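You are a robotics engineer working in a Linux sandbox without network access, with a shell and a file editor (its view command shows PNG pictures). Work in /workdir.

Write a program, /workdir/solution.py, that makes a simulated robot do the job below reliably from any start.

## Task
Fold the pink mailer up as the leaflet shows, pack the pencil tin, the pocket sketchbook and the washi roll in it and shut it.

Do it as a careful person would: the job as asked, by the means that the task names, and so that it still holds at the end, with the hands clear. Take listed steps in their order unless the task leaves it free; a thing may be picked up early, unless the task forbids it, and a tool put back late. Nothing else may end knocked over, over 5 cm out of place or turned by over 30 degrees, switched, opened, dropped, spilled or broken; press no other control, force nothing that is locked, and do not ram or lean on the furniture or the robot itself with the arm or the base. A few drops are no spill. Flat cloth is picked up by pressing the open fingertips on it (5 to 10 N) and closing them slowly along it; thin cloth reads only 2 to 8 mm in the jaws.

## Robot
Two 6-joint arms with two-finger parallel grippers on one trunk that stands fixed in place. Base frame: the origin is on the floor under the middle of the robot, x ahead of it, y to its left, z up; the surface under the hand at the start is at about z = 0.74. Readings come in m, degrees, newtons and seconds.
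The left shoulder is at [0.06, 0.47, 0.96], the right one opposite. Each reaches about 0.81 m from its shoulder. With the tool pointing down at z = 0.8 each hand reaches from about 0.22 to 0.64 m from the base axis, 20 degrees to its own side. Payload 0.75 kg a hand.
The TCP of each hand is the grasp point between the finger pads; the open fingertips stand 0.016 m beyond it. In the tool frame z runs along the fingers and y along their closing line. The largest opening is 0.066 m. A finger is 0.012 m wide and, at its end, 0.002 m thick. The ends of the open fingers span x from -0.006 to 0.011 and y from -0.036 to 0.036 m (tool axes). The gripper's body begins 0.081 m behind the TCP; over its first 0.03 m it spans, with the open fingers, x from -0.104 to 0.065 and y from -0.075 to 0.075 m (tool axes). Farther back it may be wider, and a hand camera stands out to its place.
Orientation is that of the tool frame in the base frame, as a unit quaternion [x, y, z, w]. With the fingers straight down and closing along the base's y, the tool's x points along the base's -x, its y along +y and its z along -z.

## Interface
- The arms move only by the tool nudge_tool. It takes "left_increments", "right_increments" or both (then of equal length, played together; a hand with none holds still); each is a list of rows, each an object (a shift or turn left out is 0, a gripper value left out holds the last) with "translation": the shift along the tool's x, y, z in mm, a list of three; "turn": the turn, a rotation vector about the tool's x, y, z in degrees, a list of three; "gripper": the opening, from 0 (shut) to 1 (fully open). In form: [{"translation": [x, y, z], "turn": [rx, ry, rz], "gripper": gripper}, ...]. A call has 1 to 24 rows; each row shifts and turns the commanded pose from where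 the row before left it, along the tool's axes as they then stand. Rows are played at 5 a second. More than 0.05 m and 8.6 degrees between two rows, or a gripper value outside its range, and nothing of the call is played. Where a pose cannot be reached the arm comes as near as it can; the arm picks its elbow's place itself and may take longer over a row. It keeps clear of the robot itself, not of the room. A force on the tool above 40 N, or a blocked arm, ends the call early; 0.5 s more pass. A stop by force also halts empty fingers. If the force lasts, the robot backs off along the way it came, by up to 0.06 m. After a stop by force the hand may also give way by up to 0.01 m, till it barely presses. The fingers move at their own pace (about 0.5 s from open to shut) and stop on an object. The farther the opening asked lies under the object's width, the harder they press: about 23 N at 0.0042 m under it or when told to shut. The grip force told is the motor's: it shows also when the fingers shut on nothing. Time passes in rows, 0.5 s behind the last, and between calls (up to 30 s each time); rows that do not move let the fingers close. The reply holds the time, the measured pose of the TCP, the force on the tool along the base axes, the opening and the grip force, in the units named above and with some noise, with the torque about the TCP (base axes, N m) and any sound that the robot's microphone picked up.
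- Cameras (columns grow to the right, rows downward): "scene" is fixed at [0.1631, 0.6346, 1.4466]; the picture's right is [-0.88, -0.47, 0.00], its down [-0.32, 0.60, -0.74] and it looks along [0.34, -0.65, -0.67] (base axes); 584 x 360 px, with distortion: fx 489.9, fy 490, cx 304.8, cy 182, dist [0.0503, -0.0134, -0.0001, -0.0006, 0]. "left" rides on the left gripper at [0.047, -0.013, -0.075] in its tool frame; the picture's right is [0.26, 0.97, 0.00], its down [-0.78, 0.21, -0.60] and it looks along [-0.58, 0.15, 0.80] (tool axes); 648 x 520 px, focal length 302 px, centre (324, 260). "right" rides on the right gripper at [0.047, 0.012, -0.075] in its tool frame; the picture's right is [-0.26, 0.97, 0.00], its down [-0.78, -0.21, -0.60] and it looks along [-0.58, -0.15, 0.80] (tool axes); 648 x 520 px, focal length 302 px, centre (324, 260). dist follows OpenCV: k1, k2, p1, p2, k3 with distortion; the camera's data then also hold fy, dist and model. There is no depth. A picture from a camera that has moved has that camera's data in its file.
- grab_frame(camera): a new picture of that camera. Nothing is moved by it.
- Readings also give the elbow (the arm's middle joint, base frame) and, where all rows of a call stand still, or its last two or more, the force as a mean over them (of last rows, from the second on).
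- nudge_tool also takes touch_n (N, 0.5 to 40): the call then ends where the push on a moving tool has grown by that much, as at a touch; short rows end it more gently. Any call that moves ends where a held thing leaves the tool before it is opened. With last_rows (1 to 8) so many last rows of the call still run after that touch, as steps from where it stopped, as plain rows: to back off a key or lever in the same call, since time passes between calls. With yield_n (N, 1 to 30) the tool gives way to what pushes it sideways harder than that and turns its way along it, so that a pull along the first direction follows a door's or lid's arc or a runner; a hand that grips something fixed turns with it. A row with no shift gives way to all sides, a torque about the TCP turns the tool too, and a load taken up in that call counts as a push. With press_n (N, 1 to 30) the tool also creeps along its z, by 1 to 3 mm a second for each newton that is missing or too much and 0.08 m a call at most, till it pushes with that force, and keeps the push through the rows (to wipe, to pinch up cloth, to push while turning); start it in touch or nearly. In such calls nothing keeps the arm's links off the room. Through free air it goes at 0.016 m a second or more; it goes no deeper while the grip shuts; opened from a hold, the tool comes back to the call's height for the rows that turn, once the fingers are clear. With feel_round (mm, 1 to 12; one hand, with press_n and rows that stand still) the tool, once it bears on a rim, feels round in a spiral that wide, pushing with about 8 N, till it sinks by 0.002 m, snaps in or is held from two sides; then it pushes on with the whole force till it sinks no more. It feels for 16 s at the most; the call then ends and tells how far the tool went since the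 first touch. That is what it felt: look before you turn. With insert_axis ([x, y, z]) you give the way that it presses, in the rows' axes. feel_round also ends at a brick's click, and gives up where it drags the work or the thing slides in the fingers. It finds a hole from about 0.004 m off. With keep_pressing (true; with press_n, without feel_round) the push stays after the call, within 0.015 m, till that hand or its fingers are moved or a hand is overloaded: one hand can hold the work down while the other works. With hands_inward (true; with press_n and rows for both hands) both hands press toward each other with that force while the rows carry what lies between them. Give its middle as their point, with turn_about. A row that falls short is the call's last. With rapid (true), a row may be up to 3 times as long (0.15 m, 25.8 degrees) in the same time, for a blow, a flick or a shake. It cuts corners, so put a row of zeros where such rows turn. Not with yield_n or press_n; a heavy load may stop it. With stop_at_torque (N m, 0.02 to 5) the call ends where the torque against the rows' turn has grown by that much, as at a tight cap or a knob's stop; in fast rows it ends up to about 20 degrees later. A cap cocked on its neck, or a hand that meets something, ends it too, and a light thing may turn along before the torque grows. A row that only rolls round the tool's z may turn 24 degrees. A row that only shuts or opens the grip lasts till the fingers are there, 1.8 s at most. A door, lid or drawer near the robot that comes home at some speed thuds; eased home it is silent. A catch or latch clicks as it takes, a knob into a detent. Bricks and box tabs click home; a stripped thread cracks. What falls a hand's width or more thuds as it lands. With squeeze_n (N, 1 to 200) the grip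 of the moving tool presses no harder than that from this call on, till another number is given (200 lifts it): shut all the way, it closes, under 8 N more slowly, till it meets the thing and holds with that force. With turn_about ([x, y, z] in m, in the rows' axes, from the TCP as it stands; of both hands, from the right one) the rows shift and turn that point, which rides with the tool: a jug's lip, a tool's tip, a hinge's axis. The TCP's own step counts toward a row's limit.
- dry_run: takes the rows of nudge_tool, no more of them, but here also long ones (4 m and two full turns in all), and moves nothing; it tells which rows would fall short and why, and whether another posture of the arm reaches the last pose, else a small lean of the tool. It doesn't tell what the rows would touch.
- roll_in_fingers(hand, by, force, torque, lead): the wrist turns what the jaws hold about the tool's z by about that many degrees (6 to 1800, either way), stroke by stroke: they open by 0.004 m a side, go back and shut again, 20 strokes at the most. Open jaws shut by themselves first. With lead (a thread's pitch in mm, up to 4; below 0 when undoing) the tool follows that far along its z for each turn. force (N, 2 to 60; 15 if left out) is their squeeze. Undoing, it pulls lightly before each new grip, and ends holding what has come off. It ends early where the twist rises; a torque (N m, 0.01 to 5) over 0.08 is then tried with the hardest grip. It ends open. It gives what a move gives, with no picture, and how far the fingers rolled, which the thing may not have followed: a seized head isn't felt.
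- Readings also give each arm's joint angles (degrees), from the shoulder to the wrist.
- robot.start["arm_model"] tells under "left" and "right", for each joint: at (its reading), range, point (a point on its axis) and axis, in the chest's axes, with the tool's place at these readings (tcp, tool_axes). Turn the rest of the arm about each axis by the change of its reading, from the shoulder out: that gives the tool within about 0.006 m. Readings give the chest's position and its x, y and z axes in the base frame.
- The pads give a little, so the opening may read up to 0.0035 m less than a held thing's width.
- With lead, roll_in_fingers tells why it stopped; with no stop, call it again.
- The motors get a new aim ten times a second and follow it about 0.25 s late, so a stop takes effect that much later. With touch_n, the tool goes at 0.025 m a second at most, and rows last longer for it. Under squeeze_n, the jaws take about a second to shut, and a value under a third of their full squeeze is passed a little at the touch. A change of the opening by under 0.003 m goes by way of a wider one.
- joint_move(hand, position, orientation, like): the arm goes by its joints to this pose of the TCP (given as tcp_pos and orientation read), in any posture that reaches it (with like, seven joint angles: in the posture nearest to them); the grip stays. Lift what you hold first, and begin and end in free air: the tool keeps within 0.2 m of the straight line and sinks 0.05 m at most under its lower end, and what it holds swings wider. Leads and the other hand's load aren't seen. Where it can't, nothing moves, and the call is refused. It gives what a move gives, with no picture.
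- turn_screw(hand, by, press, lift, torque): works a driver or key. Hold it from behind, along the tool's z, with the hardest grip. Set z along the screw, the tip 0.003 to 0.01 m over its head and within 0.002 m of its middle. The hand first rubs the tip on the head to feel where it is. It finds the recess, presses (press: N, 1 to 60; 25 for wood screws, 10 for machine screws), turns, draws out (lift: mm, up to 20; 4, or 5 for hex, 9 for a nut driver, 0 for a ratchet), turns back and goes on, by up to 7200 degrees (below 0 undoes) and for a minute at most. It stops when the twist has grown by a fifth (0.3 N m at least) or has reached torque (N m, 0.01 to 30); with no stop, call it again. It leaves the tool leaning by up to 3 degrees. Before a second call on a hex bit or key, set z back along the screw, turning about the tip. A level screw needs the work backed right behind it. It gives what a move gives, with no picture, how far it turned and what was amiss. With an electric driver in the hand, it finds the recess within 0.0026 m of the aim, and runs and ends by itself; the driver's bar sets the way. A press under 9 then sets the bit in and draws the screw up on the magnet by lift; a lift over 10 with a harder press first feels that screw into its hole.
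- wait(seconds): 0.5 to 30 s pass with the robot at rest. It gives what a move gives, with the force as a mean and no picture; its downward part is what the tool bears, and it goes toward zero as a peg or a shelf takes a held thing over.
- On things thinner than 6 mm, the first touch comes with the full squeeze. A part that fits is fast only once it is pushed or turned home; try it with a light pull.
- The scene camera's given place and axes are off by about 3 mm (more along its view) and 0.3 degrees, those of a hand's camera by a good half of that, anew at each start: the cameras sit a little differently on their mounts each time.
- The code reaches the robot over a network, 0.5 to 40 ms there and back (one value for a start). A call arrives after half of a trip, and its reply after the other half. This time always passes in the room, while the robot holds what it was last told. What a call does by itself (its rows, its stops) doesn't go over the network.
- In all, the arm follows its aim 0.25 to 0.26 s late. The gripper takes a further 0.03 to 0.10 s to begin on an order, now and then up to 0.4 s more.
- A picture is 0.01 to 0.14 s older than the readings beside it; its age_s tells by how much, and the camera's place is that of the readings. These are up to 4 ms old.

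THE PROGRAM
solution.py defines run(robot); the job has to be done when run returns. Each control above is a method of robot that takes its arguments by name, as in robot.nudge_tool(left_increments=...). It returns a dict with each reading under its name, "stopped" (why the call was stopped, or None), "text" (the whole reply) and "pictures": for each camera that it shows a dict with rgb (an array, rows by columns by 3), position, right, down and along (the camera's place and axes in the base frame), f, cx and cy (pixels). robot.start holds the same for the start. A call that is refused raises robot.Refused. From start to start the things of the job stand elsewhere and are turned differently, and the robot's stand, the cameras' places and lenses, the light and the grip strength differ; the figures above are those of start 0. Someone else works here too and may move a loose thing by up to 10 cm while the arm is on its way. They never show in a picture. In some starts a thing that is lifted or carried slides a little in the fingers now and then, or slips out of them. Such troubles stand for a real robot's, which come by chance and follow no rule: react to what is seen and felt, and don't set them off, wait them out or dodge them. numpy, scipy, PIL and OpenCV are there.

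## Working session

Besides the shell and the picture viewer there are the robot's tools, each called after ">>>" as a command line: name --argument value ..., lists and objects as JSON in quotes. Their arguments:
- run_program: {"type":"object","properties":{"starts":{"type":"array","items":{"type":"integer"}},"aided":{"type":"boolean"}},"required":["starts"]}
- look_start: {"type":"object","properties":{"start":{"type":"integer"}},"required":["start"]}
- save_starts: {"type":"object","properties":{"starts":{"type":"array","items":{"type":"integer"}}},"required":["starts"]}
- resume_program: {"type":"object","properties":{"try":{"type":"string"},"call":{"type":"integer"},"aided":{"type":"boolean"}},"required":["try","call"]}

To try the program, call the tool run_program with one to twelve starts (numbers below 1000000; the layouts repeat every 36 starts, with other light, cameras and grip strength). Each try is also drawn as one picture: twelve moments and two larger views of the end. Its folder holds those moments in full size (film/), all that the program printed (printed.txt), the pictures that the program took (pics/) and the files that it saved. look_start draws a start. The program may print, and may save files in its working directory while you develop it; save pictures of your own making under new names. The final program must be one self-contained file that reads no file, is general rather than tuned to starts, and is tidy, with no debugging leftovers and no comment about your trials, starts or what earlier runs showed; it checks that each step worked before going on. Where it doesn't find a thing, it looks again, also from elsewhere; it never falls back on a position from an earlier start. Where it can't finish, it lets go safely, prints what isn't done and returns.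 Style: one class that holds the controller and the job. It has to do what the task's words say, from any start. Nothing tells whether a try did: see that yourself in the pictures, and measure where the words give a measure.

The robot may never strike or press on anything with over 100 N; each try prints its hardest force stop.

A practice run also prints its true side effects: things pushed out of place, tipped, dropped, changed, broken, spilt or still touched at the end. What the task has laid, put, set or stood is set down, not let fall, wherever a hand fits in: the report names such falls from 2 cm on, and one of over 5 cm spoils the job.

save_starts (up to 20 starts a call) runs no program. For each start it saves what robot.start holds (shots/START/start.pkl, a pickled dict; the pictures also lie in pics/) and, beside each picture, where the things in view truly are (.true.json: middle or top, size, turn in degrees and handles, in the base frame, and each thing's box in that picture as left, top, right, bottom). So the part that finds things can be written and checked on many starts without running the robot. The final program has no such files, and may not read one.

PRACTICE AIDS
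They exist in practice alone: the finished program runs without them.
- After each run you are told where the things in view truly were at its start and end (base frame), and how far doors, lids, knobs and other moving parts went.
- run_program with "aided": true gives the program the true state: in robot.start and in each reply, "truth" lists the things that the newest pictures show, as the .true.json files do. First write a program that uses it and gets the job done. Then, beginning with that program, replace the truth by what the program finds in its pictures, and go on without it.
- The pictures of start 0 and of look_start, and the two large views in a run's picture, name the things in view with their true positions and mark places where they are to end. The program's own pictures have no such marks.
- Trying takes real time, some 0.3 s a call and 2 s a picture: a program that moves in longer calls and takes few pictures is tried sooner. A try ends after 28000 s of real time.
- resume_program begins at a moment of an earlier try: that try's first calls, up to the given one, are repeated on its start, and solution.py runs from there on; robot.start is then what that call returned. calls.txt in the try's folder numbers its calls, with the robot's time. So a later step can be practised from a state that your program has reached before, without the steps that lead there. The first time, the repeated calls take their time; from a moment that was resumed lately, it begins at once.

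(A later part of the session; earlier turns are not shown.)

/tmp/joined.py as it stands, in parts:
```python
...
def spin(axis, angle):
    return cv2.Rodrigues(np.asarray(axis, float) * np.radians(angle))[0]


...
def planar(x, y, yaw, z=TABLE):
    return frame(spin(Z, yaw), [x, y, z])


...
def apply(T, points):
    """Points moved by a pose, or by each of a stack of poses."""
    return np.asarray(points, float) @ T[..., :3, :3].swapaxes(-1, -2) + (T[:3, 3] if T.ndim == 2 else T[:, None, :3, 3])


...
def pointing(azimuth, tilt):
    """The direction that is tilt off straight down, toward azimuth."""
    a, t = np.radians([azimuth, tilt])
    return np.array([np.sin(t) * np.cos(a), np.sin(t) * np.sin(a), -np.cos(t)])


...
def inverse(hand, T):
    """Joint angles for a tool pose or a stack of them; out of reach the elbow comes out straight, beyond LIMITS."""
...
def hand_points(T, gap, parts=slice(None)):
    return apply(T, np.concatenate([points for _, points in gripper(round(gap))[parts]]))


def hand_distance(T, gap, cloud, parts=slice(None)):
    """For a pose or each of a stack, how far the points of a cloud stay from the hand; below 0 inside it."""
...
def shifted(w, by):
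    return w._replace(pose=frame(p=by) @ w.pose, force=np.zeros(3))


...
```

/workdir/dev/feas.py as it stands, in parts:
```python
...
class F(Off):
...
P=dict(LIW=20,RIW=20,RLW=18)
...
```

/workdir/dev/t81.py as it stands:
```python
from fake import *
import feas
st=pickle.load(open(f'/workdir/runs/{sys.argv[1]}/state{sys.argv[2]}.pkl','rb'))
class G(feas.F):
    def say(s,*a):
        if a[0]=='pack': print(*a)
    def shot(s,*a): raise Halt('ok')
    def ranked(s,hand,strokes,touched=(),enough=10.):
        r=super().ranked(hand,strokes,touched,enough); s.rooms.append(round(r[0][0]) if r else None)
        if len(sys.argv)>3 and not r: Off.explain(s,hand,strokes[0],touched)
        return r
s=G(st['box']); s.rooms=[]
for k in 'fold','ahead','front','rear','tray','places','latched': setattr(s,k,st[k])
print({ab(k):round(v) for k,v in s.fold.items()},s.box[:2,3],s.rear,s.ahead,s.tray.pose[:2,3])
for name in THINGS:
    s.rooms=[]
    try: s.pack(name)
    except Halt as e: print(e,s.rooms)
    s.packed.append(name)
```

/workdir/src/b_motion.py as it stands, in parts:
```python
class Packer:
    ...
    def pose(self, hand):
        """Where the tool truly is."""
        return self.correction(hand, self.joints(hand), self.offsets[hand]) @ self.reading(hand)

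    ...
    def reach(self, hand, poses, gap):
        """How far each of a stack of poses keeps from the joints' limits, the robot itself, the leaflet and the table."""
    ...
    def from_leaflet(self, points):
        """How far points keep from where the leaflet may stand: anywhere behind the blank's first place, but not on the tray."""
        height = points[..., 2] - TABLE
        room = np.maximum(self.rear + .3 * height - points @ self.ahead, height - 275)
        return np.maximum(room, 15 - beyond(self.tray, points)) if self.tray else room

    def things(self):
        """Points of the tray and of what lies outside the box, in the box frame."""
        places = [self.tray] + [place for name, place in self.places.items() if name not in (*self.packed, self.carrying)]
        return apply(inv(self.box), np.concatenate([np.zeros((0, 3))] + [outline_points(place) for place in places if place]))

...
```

```bash
cd /workdir/dev; sed -i "s/^for name in THINGS:/s.box=planar(*s.packing_place(),-90); print(s.box[:2,3]); print({k:(v.pose[:2,3],heading(v.pose[:,0])) for k,v in s.places.items()})\nfor name in THINGS:/; s/if a\[0\]=='pack': print(\*a)/if a[0] in('pack','packing place'): print(*a)/; s/print(e,s.rooms)/print(e)/" t81.py; python t81.py 120_start15 497; python - <<'E'
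from fake import *
import feas
st=pickle.load(open('/workdir/runs/120_start15/state497.pkl','rb'))
s=feas.F(st['box'])
for k in 'fold','ahead','front','rear','tray','places','latched': setattr(s,k,st[k])
s.box=planar(340,-150,-90)
T=inv(s.box)@s.places['pencil tin'].pose
for roll in 0,7,14,-7,-14:
  for tilt in -40,-30,-20,20,30,40:
    R=spin(Y,roll)@aim(pointing(90,tilt),X)
    for turn in 0,180:
        w=way(apply(T,Z*6),T[:3,:3]@spin(Z,turn)@R,56); P=s.box@w.pose
        if P[0,2]<0: continue
        q=inverse('left',P); pts=apply(P,hand_points(np.eye(4),56))
        print(roll,tilt,turn,q.round(0),'leaf %.0f'%s.from_leaflet(pts).min(),'reach',s.reach('left',np.array([w.pose,shifted(w,-90*w.pose[:3,2]).pose]),56).round(0),'things %.0f'%hand_distance(w.pose,56,s.things()))
E
```

```text
{'FW': 83, 'BW': 82, 'L': -53, 'TF': 0, 'LFE': 90, 'LBE': 90, 'LLW': 0, 'LOW': 90, 'LWT': 86, 'LIW': 94, 'RFE': 90, 'RBE': 90, 'RLW': 20, 'ROW': 90, 'RWT': 86, 'RIW': 94} [336.7  -3. ] 603.182143014207 [1. 0. 0.] [551.8 128.8]
packing place [  -8.7  340.     0.    -8.7  340.   -45.    -8.7  295.   -30.    -8.7  295.   -70.    -8.7  285.   -70.   -20.   295.  -105.   -20.   285.  -110.   -20.   285.  -150. ]
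[340.   0.]
{'pencil tin': (array([626. , 118.6]), np.float64(177.1220703125)), 'pocket sketchbook': (array([473.9, 138.6]), np.float64(76.79216003417969)), 'washi roll': (array([551.3, 128. ]), np.float64(44.33582305908204))}
pack pencil tin -8.685852738576752 [ 35.3  21.  -91.2] [-14.7  34.2 -92.8]
ok
pack pocket sketchbook -6.7250823974609375 [  7.8  33.3 -94. ] [ 10.2  34.2 -93.4]
ok
pack washi roll 3.3267250061035156 [ 16.8   4.3 -98.5] [ 10.7  17.4 -97.9]
ok
0 -40 0 [ 41.  82.  11. -33. 111. 123.] leaf -25 reach [-25. -47.] things 9
0 -30 0 [ 39.  80.  11. -25. 106. 123.] leaf -21 reach [-25. -32.] things 10
0 -20 0 [ 37.  79.  11. -17. 101. 122.] leaf -20 reach [-25. -25.] things 11
0 20 180 [ 37.  79.  11. -17. 101. -57.] leaf -20 reach [-25. -25.] things 11
0 30 180 [ 40.  81.  11. -25. 106. -56.] leaf -24 reach [-25. -37.] things 10
0 40 180 [ 41.  82.  11. -33. 111. -57.] leaf -32 reach [-32. -48.] things 9
7 -40 0 [ 42.  82.  11. -36. 107. 127.] leaf -22 reach [-25. -33.] things 10
7 -30 0 [ 40.  80.  11. -28. 101. 127.] leaf -14 reach [-25. -25.] things 10
7 -20 0 [ 38.  79.  11. -20.  95. 125.] leaf -9 reach [-25. -25.] things 10
7 20 0 [ 27.  79.  11.  16.  75. 110.] leaf -22 reach [-25. -17.] things 10
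7 30 0 [ 24.  73.  28.  29.  64. 100.] leaf -33 reach [-33. -34.] things 10
7 40 0 [21. 72. 35. 42. 61. 88.] leaf -45 reach [-45. -48.] things 10
14 -40 0 [ 43.  82.  11. -39. 103. 132.] leaf -17 reach [-25. -25.] things 9
14 -30 0 [ 41.  81.  11. -32.  97. 131.] leaf -8 reach [-25. -25.] things 9
14 -20 0 [ 39.  80.  11. -24.  90. 129.] leaf 1 reach [-25. -25.] things 9
14 20 0 [ 28.  66.  39.  15.  55. 105.] leaf -13 reach [-13.  -6.] things 9
14 30 0 [24. 65. 46. 31. 50. 92.] leaf -28 reach [-28. -18.] things 9
14 40 0 [21. 66. 48. 46. 50. 78.] leaf -42 reach [-42. -31.] things 9
-7 -40 180 [ 21.  71.  34.  42.  61. -91.] leaf -30 reach [-30. -46.] things 10
-7 -30 180 [ 24.  74.  26.  28.  66. -79.] leaf -21 reach [-21. -32.] things 10
-7 -20 180 [ 27.  79.  11.  16.  75. -69.] leaf -10 reach [-25. -11.] things 10
-7 20 180 [ 39.  79.  11. -20.  95. -54.] leaf -10 reach [-25. -25.] things 10
-7 30 180 [ 41.  81.  11. -28. 101. -53.] leaf -18 reach [-25. -26.] things 10
-7 40 180 [ 42.  82.  11. -35. 107. -52.] leaf -29 reach [-29. -34.] things 10
-14 -40 180 [  22.   65.   48.   46.   50. -101.] leaf -24 reach [-24. -28.] things 9
-14 -30 180 [ 25.  65.  45.  30.  50. -87.] leaf -16 reach [-16. -16.] things 9
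-14 -20 180 [ 28.  67.  37.  15.  56. -73.] leaf -4 reach [-4. -1.] things 9
-14 20 180 [ 40.  80.  11. -24.  90. -51.] leaf 1 reach [-25. -25.] things 9
-14 30 180 [ 42.  81.  11. -32.  97. -49.] leaf -12 reach [-25. -25.] things 9
-14 40 180 [ 43.  83.  11. -39. 103. -48.] leaf -26 reach [-26. -25.] things 9
```

```bash
cd /workdir; ls; wc -l src/*; cat dev/build.py; cat dev/stub.py; cat r
```

```text
dev
f
final.py
o
pics
r
runs
shots
solution.py
src
src_0430
src_bak_090
src_bak_117
src_bak_120
start0
view
   345 src/a_geom.py
   296 src/a_vision.py
   352 src/b_motion.py
   173 src/b_sight.py
   549 src/c_job.py
   212 src/d_steps.py
  1927 total
import re, os
src='\n'.join(open('/workdir/src/'+f).read() for f in sorted(os.listdir('/workdir/src')) if f.endswith('.py'))
src=''.join(l for l in src.splitlines(True) if not re.match(r'\s*self\.(say|mark|checked)\(',l))
src=re.sub(r'\n\n\n+(    # ---)',r'\n\n\1',src)
src=re.sub(r'\n\n\n\n+',r'\n\n\n',src)
src=re.sub(r'([^\n])\n\n(class |def |# ----)',r'\1\n\n\n\2',src)
src=re.sub(r'(# ------+ [^\n]*)\n\n\n',r'\1\n\n',src)
compile(src,'solution.py','exec')
open('/workdir/final.py','w').write(src); print(len(src.splitlines()),'lines')
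import sys; sys.path.insert(0,'/workdir/dev')
from harness import *
run=dev()(lambda s: s.go(8))
#!/bin/bash
# r run call [code] : solution.py that resumes there
cat > /workdir/solution.py <<F
import sys; sys.path.insert(0,'/workdir/dev')
from harness import *
def job(s):
    ${3:-s.go(8)}
run=dev(('$1',$2)${4:+,$4})(job)
F
```

```bash
cd /workdir; cat src/d_steps.py
```

```text
    # ------------------------------------------------------------ the job

    def attempt(self, what, done, action, *moved, tries=3):
        """Acts, looks at the moved creases and acts again till a step is done; without what, the job goes on even if it is not."""
        trouble = 'it did not hold'
        for _ in range(tries):
            if done():
                return
            self.mark(what)
            try:
                moved = action() or moved
                self.let_go()
            except Halt as halt:
                trouble = halt
                self.say('TROUBLE', halt)
                self.back_off()
            self.look(*moved)
        if what and not done():
            raise Halt(f'{what}: {trouble}')

    def spot(self, wanted, fold, room=12, aside=14):
        """The nearest pose, turned alike, at which the card lies on the table, clear of the robot, the tray and the leaflet."""
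        poses, shifts = panel_poses(fold), corners(np.arange(-150, 101, 5), np.arange(-150, 151, 5), [0])
        card = apply(wanted, thinned(np.concatenate([apply(poses[name], panel_points(name)) for name in PANELS]), 12))
        low, raised, back = card[card[:, 2] < TABLE + 35], card[card[:, 2] > TABLE + 8], shifts @ self.ahead
        lacks = [3 * (self.front + 5 - (apply(wanted, panel_points('base')) @ self.ahead).min() - back),
                 3 * (PLATFORM[0] + 8 - raised[:, 0].min(initial=np.inf) - shifts[:, 0]),
                 [2 * (aside - beyond(self.tray, low + shift).min()) for shift in shifts], room + back - self.from_leaflet(card).min()]
        return frame(p=shifts[(np.maximum(lacks, 0).sum(0) + norm(shifts, axis=1) / 5).argmin()]) @ wanted

    def place(self, x, y, yaw=-90, fold=None, room=12, tries=3):
        """Slides the mailer to where both arms can work on it, with room behind it even when the creases go as far as fold."""
        to = self.spot(planar(x, y, yaw), {**self.fold, **(fold or {})}, room)

        def slide():
            turn = min(65, apart(self.box, to)[1])
            return self.slide([self.spot(between(self.box, to, t), self.fold, 12, 14 + .4 * turn) for t in np.linspace(0, 1, 7)[1:-1]] + [to])

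        self.say('place', to[:2, 3])
        self.attempt(None, lambda: np.less(apart(self.box, to), (12, 4)).all(), slide, tries=tries)

    def fold_to(self, name, least, action, *moved, tries=3):
        self.attempt(f'folding the {name}', lambda: self.fold[name] > least, action, name, *moved, tries=tries)

    def start_fold(self, name):
        self.fold_to(name, 11, lambda: self.start(name), tries=6)

    def raise_walls(self):
        nearest = min(('right inner wall', 'front wall', 'left inner wall'), key=lambda name: (self.box[:3, :3] @ PANELS[name].out) @ [.2, 1, 0])
        if self.fold['back wall'] < 8:
            for name in dict.fromkeys((nearest, 'right inner wall')):
                self.start_fold(name)
                self.place(370, -110, tries=2)
            for name in 'left inner wall', 'right lid wing':
                self.start_fold(name)
        spots = [(-20, 0), (-40, 0), (-60, 0), (-60, -25), (-105, -10)]
        self.fold_to('back wall', 30, lambda: self.lift('right', 'back wall', 'right lid wing', [(103, 196.5)], 108, spots, 1.5), 'lid', 'right lid wing')
        self.fold_to('back wall', 62, self.bend_back_wall, 'lid', 'right lid wing')
        self.place(373, -110)
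        self.start_fold('front wall')
        edges, spots = [(24, -114.3), (44, -114.3), (62, -114.3)], [(-25, 30), (-45, 30), (-60, 25), (-100, 20)]
        self.fold_to('front wall', 65, lambda: self.lift('right', 'front wall', 'front wall', edges, 144, spots, 3, 22))

    def fold_ears(self):
        for end, hand in itertools.product(ENDS, HANDS):
            self.fold_to(f'{hand} {end} ear', 72, lambda: self.swing(hand, end), f'{end} wall')

    def stand_walls(self, hand):
        """Holds the front and back walls upright by their ears, with the lid bent back."""
        for end, wall in zip(ENDS, WALLS):
            self.attempt(None, lambda: self.fold[wall] > 64, lambda: self.brace(hand, end), wall, tries=2)
        for least in 82, 79, 77:
            self.brace(hand, *ENDS)
            self.look(*WALLS)
            if self.fold['lid'] > -30 and min(map(self.fold.get, WALLS)) > least:
                self.open_lid(OTHER[hand], -100)
                self.look('lid', *WALLS)
            for _ in range(2):
                w, lean = self.here(hand), self.fold['back wall'] - self.fold['front wall']
                if 3 < abs(lean) < 16:
                    self.move(hand, [w._replace(pose=frame(p=.55 * lean * Y) @ w.pose)], 10, rest=1)
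                    self.say('evened', lean, self.miss(hand))
                    self.look(*WALLS)
            if self.fold['lid'] < -30 and min(map(self.fold.get, WALLS)) > least - 2:
                return
            self.let_go()
            self.look(*WALLS)
        raise Halt('the walls did not come upright')

    def roll_wall(self, hand):
        s, first, (outer, top, inner, *_) = SIDE[hand], not self.latched, [f'{hand} {part}' for part in SIDE_WALL]
        spots = [(-20 * s, 0), (-40 * s, 0), (0, 0)] if first else [(-80 * s, y, 66) for y in (0, -20, 20)]

        def roll():
            if first:
                self.stand_walls(OTHER[hand])
            ways = self.roll_over(hand, () if first else spots)
            if norm(self.miss(hand)) < 14:
                self.seat(hand)
            if hand not in self.latched:
                self.move(hand, ways[::-1], 55)
                self.fold.update({outer: 51., top: 38., inner: 66.})

        self.fold_to(outer, 35, lambda: self.lift(hand, outer, inner, [(214 * s, -20)], 100, spots, 1.5, 16), top, inner)
        if first:
            self.place(345, -50, fold={'back wall': 85, 'lid': -90})
        self.attempt(f'locking the {hand} wall', lambda: hand in self.latched, roll, outer, top, inner)
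        if first:
            self.place(340, 0)

    def is_packed(self, name):
        return beyond(Place(self.box, (122, 80)), self.places[name].pose[:3, 3]) < 0

    def packing_place(self):
        """Where the mailer should stand for the left hand to get both at the things and into it."""
        box, rated = self.box, []
        for x, y in (340, 0), (340, -45), (295, -30), (295, -70), (260, -70), (295, -105), (260, -110), (260, -150):
            self.box = self.spot(planar(x, y, -90), self.fold, 60)
            rated.append((min([self.pick_and_put('left', name)[0] for name in THINGS if name not in self.packed], default=6), *self.box[:2, 3]))
            if rated[-1][0] > 1.5:
                break
        self.box = box
        self.say('packing place', np.array(rated).ravel())
        return max(rated)[1:]

    def pack_things(self):
        self.place(*self.packing_place())
        for name in THINGS:
            self.mark(name)
            for _ in range(7):
                self.find(name)
                if self.is_packed(name):
                    break
                try:
                    self.pack(name)
                except Halt as halt:
                    self.say('TROUBLE', halt)
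                    self.back_off()
                    self.look()
            else:
                raise Halt(f'packing the {name}')
            self.packed.append(name)
        self.look()

    def fold_lid_flaps(self):
        def fold():
            self.hold_lid('left')
            if self.fold['tuck flap'] < 50:
                self.bend('right', 'tuck flap', 'tuck flap', [243], 140)
            self.fold_wing('right')
            self.fold_wing('left')

        self.place(340, 0, room=125)
        self.attempt('folding the lid\'s flaps', lambda: self.fold['tuck flap'] > 50 and min(self.fold[name] for name in LID[2:]) > 78, fold, *LID)

    def shut(self):
        def close():
            if self.fold['lid'] < 10:
                self.lower_lid('right')
                self.look('lid')
            self.tuck('right')

        if self.fold['lid'] < 10:
            self.place(350, 0, -94)
        self.attempt('shutting the lid', lambda: self.fold['back wall'] + self.fold['lid'] > 175, close, 'lid', 'tuck flap')

    def steps(self):
        return [('find the mailer and the things', self.prepare), ('raise the front and back walls', self.raise_walls),
                ('fold the ears in', self.fold_ears), ('roll the left wall over', lambda: self.roll_wall('left')),
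                ('roll the right wall over', lambda: self.roll_wall('right')), ('pack the things', self.pack_things),
                ('fold the lid\'s wings and flap', self.fold_lid_flaps), ('shut the lid', self.shut)]

    def prepare(self):
        self.find_mailer()
        self.survey(self.calibrate())

    def persist(self, step):
        """Takes a step up again from what is seen where it came to a halt."""
        for left in 2, 1, 0:
            try:
                if left < 2:
                    self.back_off()
                    if self.tray:
                        self.look()
                return step()
            except Halt as halt:
                self.say('AGAIN', halt)
                if not left:
                    raise

    def withdraw(self):
        for _ in range(3):
            with contextlib.suppress(Halt, self.robot.Refused):
                self.back_off()
                for hand in HANDS:
                    self.travel(hand, self.parked(hand))
                return

    def run(self):
        steps = self.steps()
        try:
            while steps:
                self.persist(steps[0][1])
                del steps[0]
        except (Halt, self.robot.Refused) as trouble:
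            print(f'Stopped at {trouble}. Not done: ' + '; '.join(name for name, _ in steps))
        self.withdraw()


def run(robot):
    Packer(robot).run()
```

```bash
cd /workdir; cat src/b_motion.py
```

```text
class Packer:
    """Controller and job."""

    def __init__(self, robot):
        self.robot, self.now = robot, robot.start
        self.offsets = {h: np.zeros(6) for h in HANDS}
        self.mount = {camera: np.eye(4) for camera in CAMERAS}
        self.table_colour = {camera: np.array([5.2, 0, -.09]) for camera in CAMERAS}
        self.box = np.eye(4)
        self.fold = dict.fromkeys(CREASES, 0.)
        self.ahead, self.front, self.rear = X, -np.inf, np.inf
        self.tray, self.places, self.packed, self.latched = None, {}, [], []
        self.holding = self.way_out = self.carrying = None
        self.clicks, self.cut_short = 0, set()
        self.commanded, self.goal, self.force, self.going, self.bias, self.trim, self.learning = ({} for _ in range(7))
        self.gap = dict.fromkeys(HANDS, OPEN)
        self.nips = {name: np.array([6.5 if name == 'right inner wall' else 4, 2.2]) for name in EDGES}  # outer finger: off the edge, dip
        self.take_readings(*HANDS)

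    # ------------------------------------------------------------ moving

    def joints(self, hand):
        return np.delete(np.array(self.now[f'{hand}_joint angles'], float), 2)

    def reading(self, hand):
        return frame(Rotation.from_quat(self.now[f'{hand}_orientation']).as_matrix(), np.array(self.now[f'{hand}_tcp_pos']) * 1000)

    def correction(self, hand, q, offsets):
        return forward(hand, q + offsets) @ inv(forward(hand, q))

    def pose(self, hand):
        """Where the tool truly is."""
        return self.correction(hand, self.joints(hand), self.offsets[hand]) @ self.reading(hand)

    def opening(self, hand):
        return max(0., self.now[f'{hand}_finger_gap'] * 1000)

    def here(self, hand):
        return Way(inv(self.box) @ self.goal[hand], self.gap[hand], self.box[:3, :3].T @ self.force[hand], {})

    def miss(self, hand):
        """From the fingertips' goal to where they are, in the box frame."""
        return self.box[:3, :3].T @ (apply(self.pose(hand), TIP) - apply(self.goal[hand], TIP))

    def take_readings(self, *hands):
        """At the start and after a stop the arms are commanded so that they stay where they are."""
        for hand in hands:
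            q = inverse(hand, self.reading(hand))
            self.commanded[hand], self.goal[hand] = forward(hand, q - .87 * sag(hand, q)), self.pose(hand)
            self.force[hand], self.learning[hand] = np.zeros(3), .5
            self.going[hand], self.bias[hand], self.trim[hand] = np.zeros((3, 6))

    def command(self, hand, T, force):
        """The pose to ask for so that the soft joints bring the tool to T, pushing with that force."""
        q = inverse(hand, T)
        self.going[hand] = np.clip(self.going[hand] + (q - inverse(hand, self.goal[hand])) / .12, -1, 1)
        self.goal[hand], self.force[hand] = T, force
        asked = (q - self.offsets[hand] - sag(hand, q) + self.bias[hand] + self.trim[hand]
                 + DEAD_BAND * self.going[hand] + tip_jacobian(hand, q).T @ force / STIFFNESS)
        return forward(hand, np.clip(asked, LIMITS[0] + .4, LIMITS[1] - .4))

    def recover(self, hand):
        """If a hand in free air is far from its goal, the command was cut short: goes on from where the hand is."""
        lost = norm(self.miss(hand)) > 9 or apart(self.pose(hand), self.goal[hand])[1] > 2.5
        if lost:
            self.say('RECOVER', hand, self.miss(hand), apart(self.pose(hand), self.goal[hand])[1])
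            self.goal[hand] = self.pose(hand)
            self.commanded[hand] = self.command(hand, self.goal[hand], np.zeros(3))
        return lost

    def rows(self, hand, ways, speed):
        """The rows that lead through waypoints, each with the number of the waypoint that it leads to."""
        rows = []
        for number, w in enumerate(ways):
            A, B, gap = self.goal[hand], self.box @ w.pose, self.gap[hand]
            start, end = self.force[hand], self.box[:3, :3] @ w.force
            far, turn = apart(A, B)
            swing = np.abs(inverse(hand, B) - inverse(hand, A)).max()
            n = int(np.ceil(max(far / speed * 5, turn / 7, swing / 10, .01)))
            for t in np.arange(1, n + 1) / n:
                last, asked = self.commanded[hand], self.command(hand, between(A, B, t), start + (end - start) * t)
                cuts = int(max(np.array(apart(last, asked)) / [49, 8.5])) + 1
                step = inv(last) @ between(last, asked, 1 / cuts)
                for _ in range(cuts):
                    shift = self.commanded[hand][:3, :3].T @ (asked[:3, 3] - last[:3, 3]) / cuts
                    self.commanded[hand] = self.commanded[hand] @ frame(step[:3, :3], shift)
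                    wanted = gap + (w.gap - gap) * t
                    if abs(wanted - self.gap[hand]) > 3.1 or t == 1 and w.gap in (0, OPEN):
                        self.gap[hand] = wanted
                    rows.append(({'translation': shift.tolist(), 'turn': rotvec(step[:3, :3]).tolist(),
                                  'gripper': float(np.clip(self.gap[hand] / OPEN, 0, 1))}, number))
        return rows

    def move(self, hand, ways, speed=120., rest=0, **options):
        """Plays waypoints, and then so many rows that stand still."""
        rows = self.rows(hand, ways, speed) + [({}, len(ways) - 1)] * rest
        for first in range(0, len(rows), 24):
            self.now = self.robot.nudge_tool(**{f'{hand}_increments': [row for row, _ in rows[first:first + 24]]}, **options)
            self.clicks += 'heard: click' in self.now['text']
            if self.now['stopped']:
                self.take_readings(*HANDS)
                row = re.search(r'row (\d+).*left the tool', self.now['stopped'])
                if self.carrying or not row:
                    raise Halt(self.now['stopped'])
                return self.move(hand, ways[rows[min(first + int(row[1]), len(rows)) - 1][1]:], speed, rest, **options)
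            if 'out of reach' in self.now['text']:
                self.cut_short.add(hand)
                raise Halt(f'the {hand} arm fell short')

    def remedy(self, hand, miss):
        """The small turns of the first three joints that take the fingertips back by miss."""
        J = np.radians(tip_jacobian(hand, inverse(hand, self.goal[hand]))) * (np.arange(6) < 3)
        return np.linalg.solve(J.T @ J + np.eye(6), J.T @ self.box[:3, :3] @ -miss)

    def settle(self, hand, within=1.2, tries=3, weights=(1, 1, 1)):
        """Takes out the error that the joints' friction leaves."""
        for _ in range(tries):
            miss = self.miss(hand) * weights
            if norm(miss) < within:
                return
            turns = self.remedy(hand, miss)
            turns *= np.abs(turns) > .06
            self.trim[hand] = np.clip(self.trim[hand] + .7 * turns, -.7, .7)
            self.going[hand] = np.where(turns, np.sign(turns), self.going[hand])
            self.move(hand, [self.here(hand)])

    # ------------------------------------------------------------ planning

    def reach(self, hand, poses, gap):
        """How far each of a stack of poses keeps from the joints' limits, the robot itself, the leaflet and the table."""
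        q = inverse(hand, self.box @ poses)
        room = np.minimum(q - LIMITS[0], LIMITS[1] - q).min(1)
        able = room > -25
        points = apply(self.box @ poses[able], thinned(hand_points(np.eye(4), gap), 12))
        room[able] = np.min([room[able], (points[..., ::2] - PLATFORM).max(2).min(1) - 14, self.from_leaflet(points).min(1),
                             norm(points[..., :2] - SHOULDER[hand][:2], axis=2).min(1) - 110,
                             hand_points(poses[able], gap, BODY)[..., 2].min(1) - 8], 0)
        return room

    def from_leaflet(self, points):
        """How far points keep from where the leaflet may stand: anywhere behind the blank's first place, but not on the tray."""
        height = points[..., 2] - TABLE
        room = np.maximum(self.rear + .3 * height - points @ self.ahead, height - 275)
        return np.maximum(room, 15 - beyond(self.tray, points)) if self.tray else room

    def things(self):
        """Points of the tray and of what lies outside the box, in the box frame."""
        places = [self.tray] + [place for name, place in self.places.items() if name not in (*self.packed, self.carrying)]
        return apply(inv(self.box), np.concatenate([np.zeros((0, 3))] + [outline_points(place) for place in places if place]))

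    def arm_points(self, hand, w):
        """Points of the hand and of its forearm, with a margin."""
        elbow, wrist = apply(inv(self.box), chain(hand, inverse(hand, self.box @ w.pose))[1][2:4])
        return np.r_[hand_points(w.pose, w.gap), widened(np.linspace(wrist, elbow, 12), 38)]

    def obstacles(self):
        return np.r_[card_shell(self.fold), self.things()]

    def clearance(self, hand, ways, touched=(), floor=-np.inf):
        """The least room along a stroke; the fingers may meet the panels that they work on."""
        ways = [w for w, last in zip(ways, [None] + ways) if not last or apart(w.pose, last.pose)[0] > 2]
        poses, gap = np.array([w.pose for w in ways]), max(w.gap for w in ways)
        room = self.reach(hand, poses, gap).min()
        if room <= floor or np.abs(np.diff(inverse(hand, self.box @ poses), axis=0)).max(initial=0) > 100:
            return -np.inf
        room = min(room, hand_distance(poses, gap, self.things()).min())
        if self.holding == OTHER[hand] and room > floor:
            room = min(room, hand_distance(poses, gap, self.arm_points(self.holding, self.here(self.holding))).min() - 4)
        for w in ways[::-1]:
            if room > floor:
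                fold = {**self.fold, **w.fold}
                room = min(room, hand_distance(w.pose, w.gap, card_points(fold), BODY) - 5,
                           hand_distance(w.pose, w.gap, card_points(fold, tuple(touched)), FINGERS) + 2)
        return room

    def ranked(self, hand, strokes, touched=(), enough=10.):
        """Strokes with their room, the roomiest first; among those with enough, the earlier one."""
        rated, floor = [], -8.
        for stroke in strokes:
            room = min(enough, self.clearance(hand, stroke, touched, floor))
            if room > floor:
                rated.append((room, stroke))
                floor = max(floor, room - 6)
        return sorted(rated, key=lambda pair: -pair[0])

    def roomiest(self, hand, strokes, touched):
        rated = self.ranked(hand, strokes, touched)
        if not rated:
            raise Halt(f'the {touched[0]} is out of reach')
        self.say('room', hand, touched[0], rated[0][0])
        return rated[0][1]

    def holds(self, hand, spots):
        """Poses for pressing on the card with shut fingers, the liked ones first, and the room that each has by itself."""
        turns = [aim(pointing(90 + 90 * SIDE[hand] + turn, tilt), spin(Z, roll) @ X) for tilt, turn, roll in itertools.product(
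            (24, 32, 16, 40, 8, 48), (0, 15, -15, 30, -30, 50, -50, 75, -75), range(0, 360, 30))]
        poses = np.array([way([*spot, CARD][:3] + R @ (np.clip(R[2] * 10, -1, 1) * [5, 2.5, 0]), R).pose for spot in spots for R in turns])
        room = 3 * (LIMITS[1, 1] - 3 - inverse(hand, self.box @ poses)[:, 1])
        for moved in poses, poses @ frame(p=-70 * Z):
            room[room > -8] = np.minimum(room[room > -8], self.reach(hand, moved[room > -8], 0))
        return poses[room > -8], room[room > -8]

    def best_hold(self, poses, room, cloud, enough=10.):
        """The first of these poses with enough room from the cloud, else the roomiest."""
        room, level = np.minimum(room, enough), apply(poses, TIP[None])[:, 0, 2].min(initial=99) + 8
        cloud, shell = [points[points[:, 2] > level] for points in (cloud, card_shell(self.fold))]
        for cell in 40, 16:
            room[room > -8] = np.minimum(room[room > -8], hand_distance(poses[room > -8], 0, thinned(cloud, cell)))
        best, fine = (-8., None), thinned(cloud, 5)
        for i in np.argsort(-room, kind='stable'):
            if room[i] <= best[0]:
                break
            w = Way(poses[i], 0., np.zeros(3), {})
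            approach = np.array([drawn_back(w, far).pose for far in (15, 30, 45, 60, 75)])
            free = min(room[i], hand_distance(w.pose, 0, fine), hand_distance(approach, 0, shell).min())
            best = max(best, (free, w), key=lambda pair: pair[0])
        return best

    def route(self, hand, contacts, others, avoid):
        """The roomiest smooth run of poses in which shut fingertips stand on the card, one for each (panel, point, fold)."""
        runs, costs, last = np.zeros((1, 0, 4, 4)), np.zeros(1), None
        for i, (name, point, fold) in enumerate(contacts):
            fold = {**self.fold, **fold}
            T = panel_poses(fold)[name]
            poses = against(name, T, point, 16)
            room = np.minimum(self.reach(hand, poses, 0), 3 * (apply(poses, SKIN[::30])[..., 2].min(1) - 2))
            if i < len(contacts) * .6:
                room = np.minimum(room, self.reach(hand, frame(p=-8 * (i == 0) * T[:3, 2]) @ poses @ frame(p=-35 * Z), 0) + 2)
            for cloud, parts, margin in ((others, slice(None), 0), (card_points(fold), BODY, 5), (card_points(fold, (name,)), FINGERS, -2)):
                poses, room = poses[room > -6], room[room > -6]
                room = np.minimum(room, hand_distance(poses, 0, cloud, parts) - margin)
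            if not len(poses):
                raise Halt(f'the {name} is out of reach')
            q = inverse(hand, self.box @ poses)
            steps = costs + (((q[:, None] - (q[:, None] if last is None else last)) / [10, 10, 10, 25, 15, 25]) ** 2).sum(2)
            runs = np.concatenate([runs[steps.argmin(1)], poses[:, None]], 1)
            costs, last = steps.min(1) + 8 * np.exp(-room / 4) - 2 * poses[:, :3, 2] @ T[:3, 2], q
            costs += np.maximum(0, 8 - hand_distance(poses, 0, avoid)) * (1 if i < len(contacts) * .6 else .2)
        return runs[costs.argmin()]

    def plan(self, hand, strokes, spots, touched=()):
        """The best pair of a stroke for one hand and a hold for the other; without spots, that one stays as it is."""
        if not spots:
            return self.roomiest(hand, strokes, touched), None
        self.let_go()
        best, holds = (-8., None, None), self.holds(OTHER[hand], spots)
        for room, stroke in self.ranked(hand, strokes, touched, 5.)[:12]:
            if room <= best[0] + 1:
                break
            swept = thinned(np.concatenate([self.arm_points(hand, w) for w in stroke]), 12)
            cloud = np.concatenate([widened(swept, 8), self.obstacles()] + [card_points({**self.fold, **w.fold}) for w in stroke])
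            free, hold = self.best_hold(*holds, cloud, room)
            if free > best[0]:
                best = free, stroke, hold
        if best[1] is None:
            raise Halt('no room for the hands')
        self.say('plan', hand, round(best[0], 1), 'hold', apply(best[2].pose, TIP), best[2].pose[:3, 2] * 100)
        return best[1:]

    def parked(self, hand):
        return Way(inv(self.box) @ frame(aim(-Z, Y), [330, -330 * SIDE[hand], 1020]), self.gap[hand], np.zeros(3), {})

    def travel(self, hand, to):
        """Goes by the joints to a waypoint in free air, round the card and the other hand."""
        def leg(a, b):
            qa, qb = inverse(hand, self.box @ a.pose), inverse(hand, self.box @ b.pose)
            n = int(max(np.abs(qb - qa).max() / 9.5, *(np.array(apart(a.pose, b.pose)) / [32, 6.6]))) + 1
            return [Way(inv(self.box) @ forward(hand, qa + (qb - qa) * t), a.gap + (b.gap - a.gap) * t, np.zeros(3), {})
                    for t in np.arange(1, n + 1) / n]

        def room(path):
            poses, gap = np.array([w.pose for w in path]), max(w.gap for w in path)
            return min(self.reach(hand, poses, gap).min() + 12, hand_distance(poses, gap, cloud).min(), hand_points(poses, gap)[..., 2].min() - 10)

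        if hand in self.cut_short:
            self.cut_short.remove(hand)
            self.recover(hand)
        start = self.here(hand)
        cloud = np.r_[self.obstacles(), self.arm_points(OTHER[hand], self.here(OTHER[hand]))]
        if self.carrying:
            cloud = thinned(widened(cloud, 22), 9)
        outward = unit(self.box[:3, :3].T @ (SHOULDER[hand] - self.box[:3, 3]) * [1, 1, 0])
        lifts = [[]] + [[Z * up + outward * out] for up, out in ((60, 10), (120, 40), (60, 90), (170, 90))]
        needed = min(14, room([start, to]) - 1)
        best = -np.inf, None
        for via, a, b in sorted(itertools.product(([], [self.parked(hand)]), lifts, lifts),
                                key=lambda r: 250 * len(r[0]) + sum(map(norm, r[1] + r[2]))):
            stops = [start] + [shifted(start, s) for s in a] + via + [shifted(to, s) for s in b] + [to]
            path = sum(map(leg, stops[:-1], stops[1:]), [])
            best = max(best, (room(path), path), key=lambda pair: pair[0])
            if best[0] >= needed:
                break
        self.say('travel', hand, round(best[0]), round(needed), len(best[1]))
        self.trim[hand] = np.zeros(6)
        self.move(hand, best[1], 200, rest=1)
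        if self.recover(hand):
            self.move(hand, [to], rest=1)
        self.bias[hand] += self.learning[hand] * self.remedy(hand, np.clip(self.miss(hand), -7, 7))
        self.learning[hand] = max(.15, self.learning[hand] * .7)

    def make_way(self, hand, ways):
        """Parks the other hand if it is free and in the way of these waypoints."""
        other = OTHER[hand]
        swept = np.concatenate([self.arm_points(hand, w) for w in ways])
        if other != self.holding and hand_distance(self.here(other).pose, self.gap[other], swept) < 39:
            self.travel(other, self.parked(other))

    def back_off(self):
        """Lets go of the card and takes both hands away from it."""
        self.carrying = None
        self.let_go()
        for hand in HANDS:
            w = self.here(hand)
            if hand_distance(w.pose, w.gap, self.obstacles()) < 12 or apply(w.pose, TIP)[2] < 40:
                w = shifted(w, 0)._replace(gap=min(OPEN, self.opening(hand) + 14))
                self.move(hand, [w], rest=2, squeeze_n=200)
                self.move(hand, [drawn_back(w, 70)], 50)

    # ------------------------------------------------------------ holding the card down

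    def bear_down(self, hand, w, force, limit=33.):
        """Presses with that force, or less where the joints' friction would take the reading over the limit; gives the force."""
        self.move(hand, [shifted(w, 0), w._replace(force=-8 * Z)], 30, rest=1)
        force = min(force, 8 + limit - norm(self.now[f'{hand}_force']))
        self.move(hand, [w._replace(force=-force * Z)])
        return force

    def hold(self, hand, w, force=14.):
        self.travel(hand, drawn_back(w, 75))
        for _ in range(3):
            self.move(hand, [drawn_back(w, 10)])
            self.settle(hand, 2, 2, (1, 1, 0))
            self.bear_down(hand, w, force)
            if self.miss(hand)[2] > -7:
                self.holding = hand
                return
            self.say('SLIPPED', self.miss(hand))
            w = shifted(w, -2.5 * np.sign(self.miss(hand)[0]) * X)
            self.move(hand, [shifted(w, self.miss(hand) * [1, 1, 0] + 12 * Z)], 50)
        raise Halt(f'the {hand} hand finds no hold')

    def let_go(self):
        hand, ways = self.holding, self.way_out
        self.holding = self.way_out = None
        if ways:
            self.move(hand, ways[:1], 50, rest=2)
            self.move(hand, ways[1:], 70)
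        elif hand:
            self.goal[hand] = self.pose(hand)
            w = self.here(hand)
            self.move(hand, [shifted(w, Z * 2), shifted(w, Z * 10)], 30)
            self.move(hand, [drawn_back(w, 75)])
```

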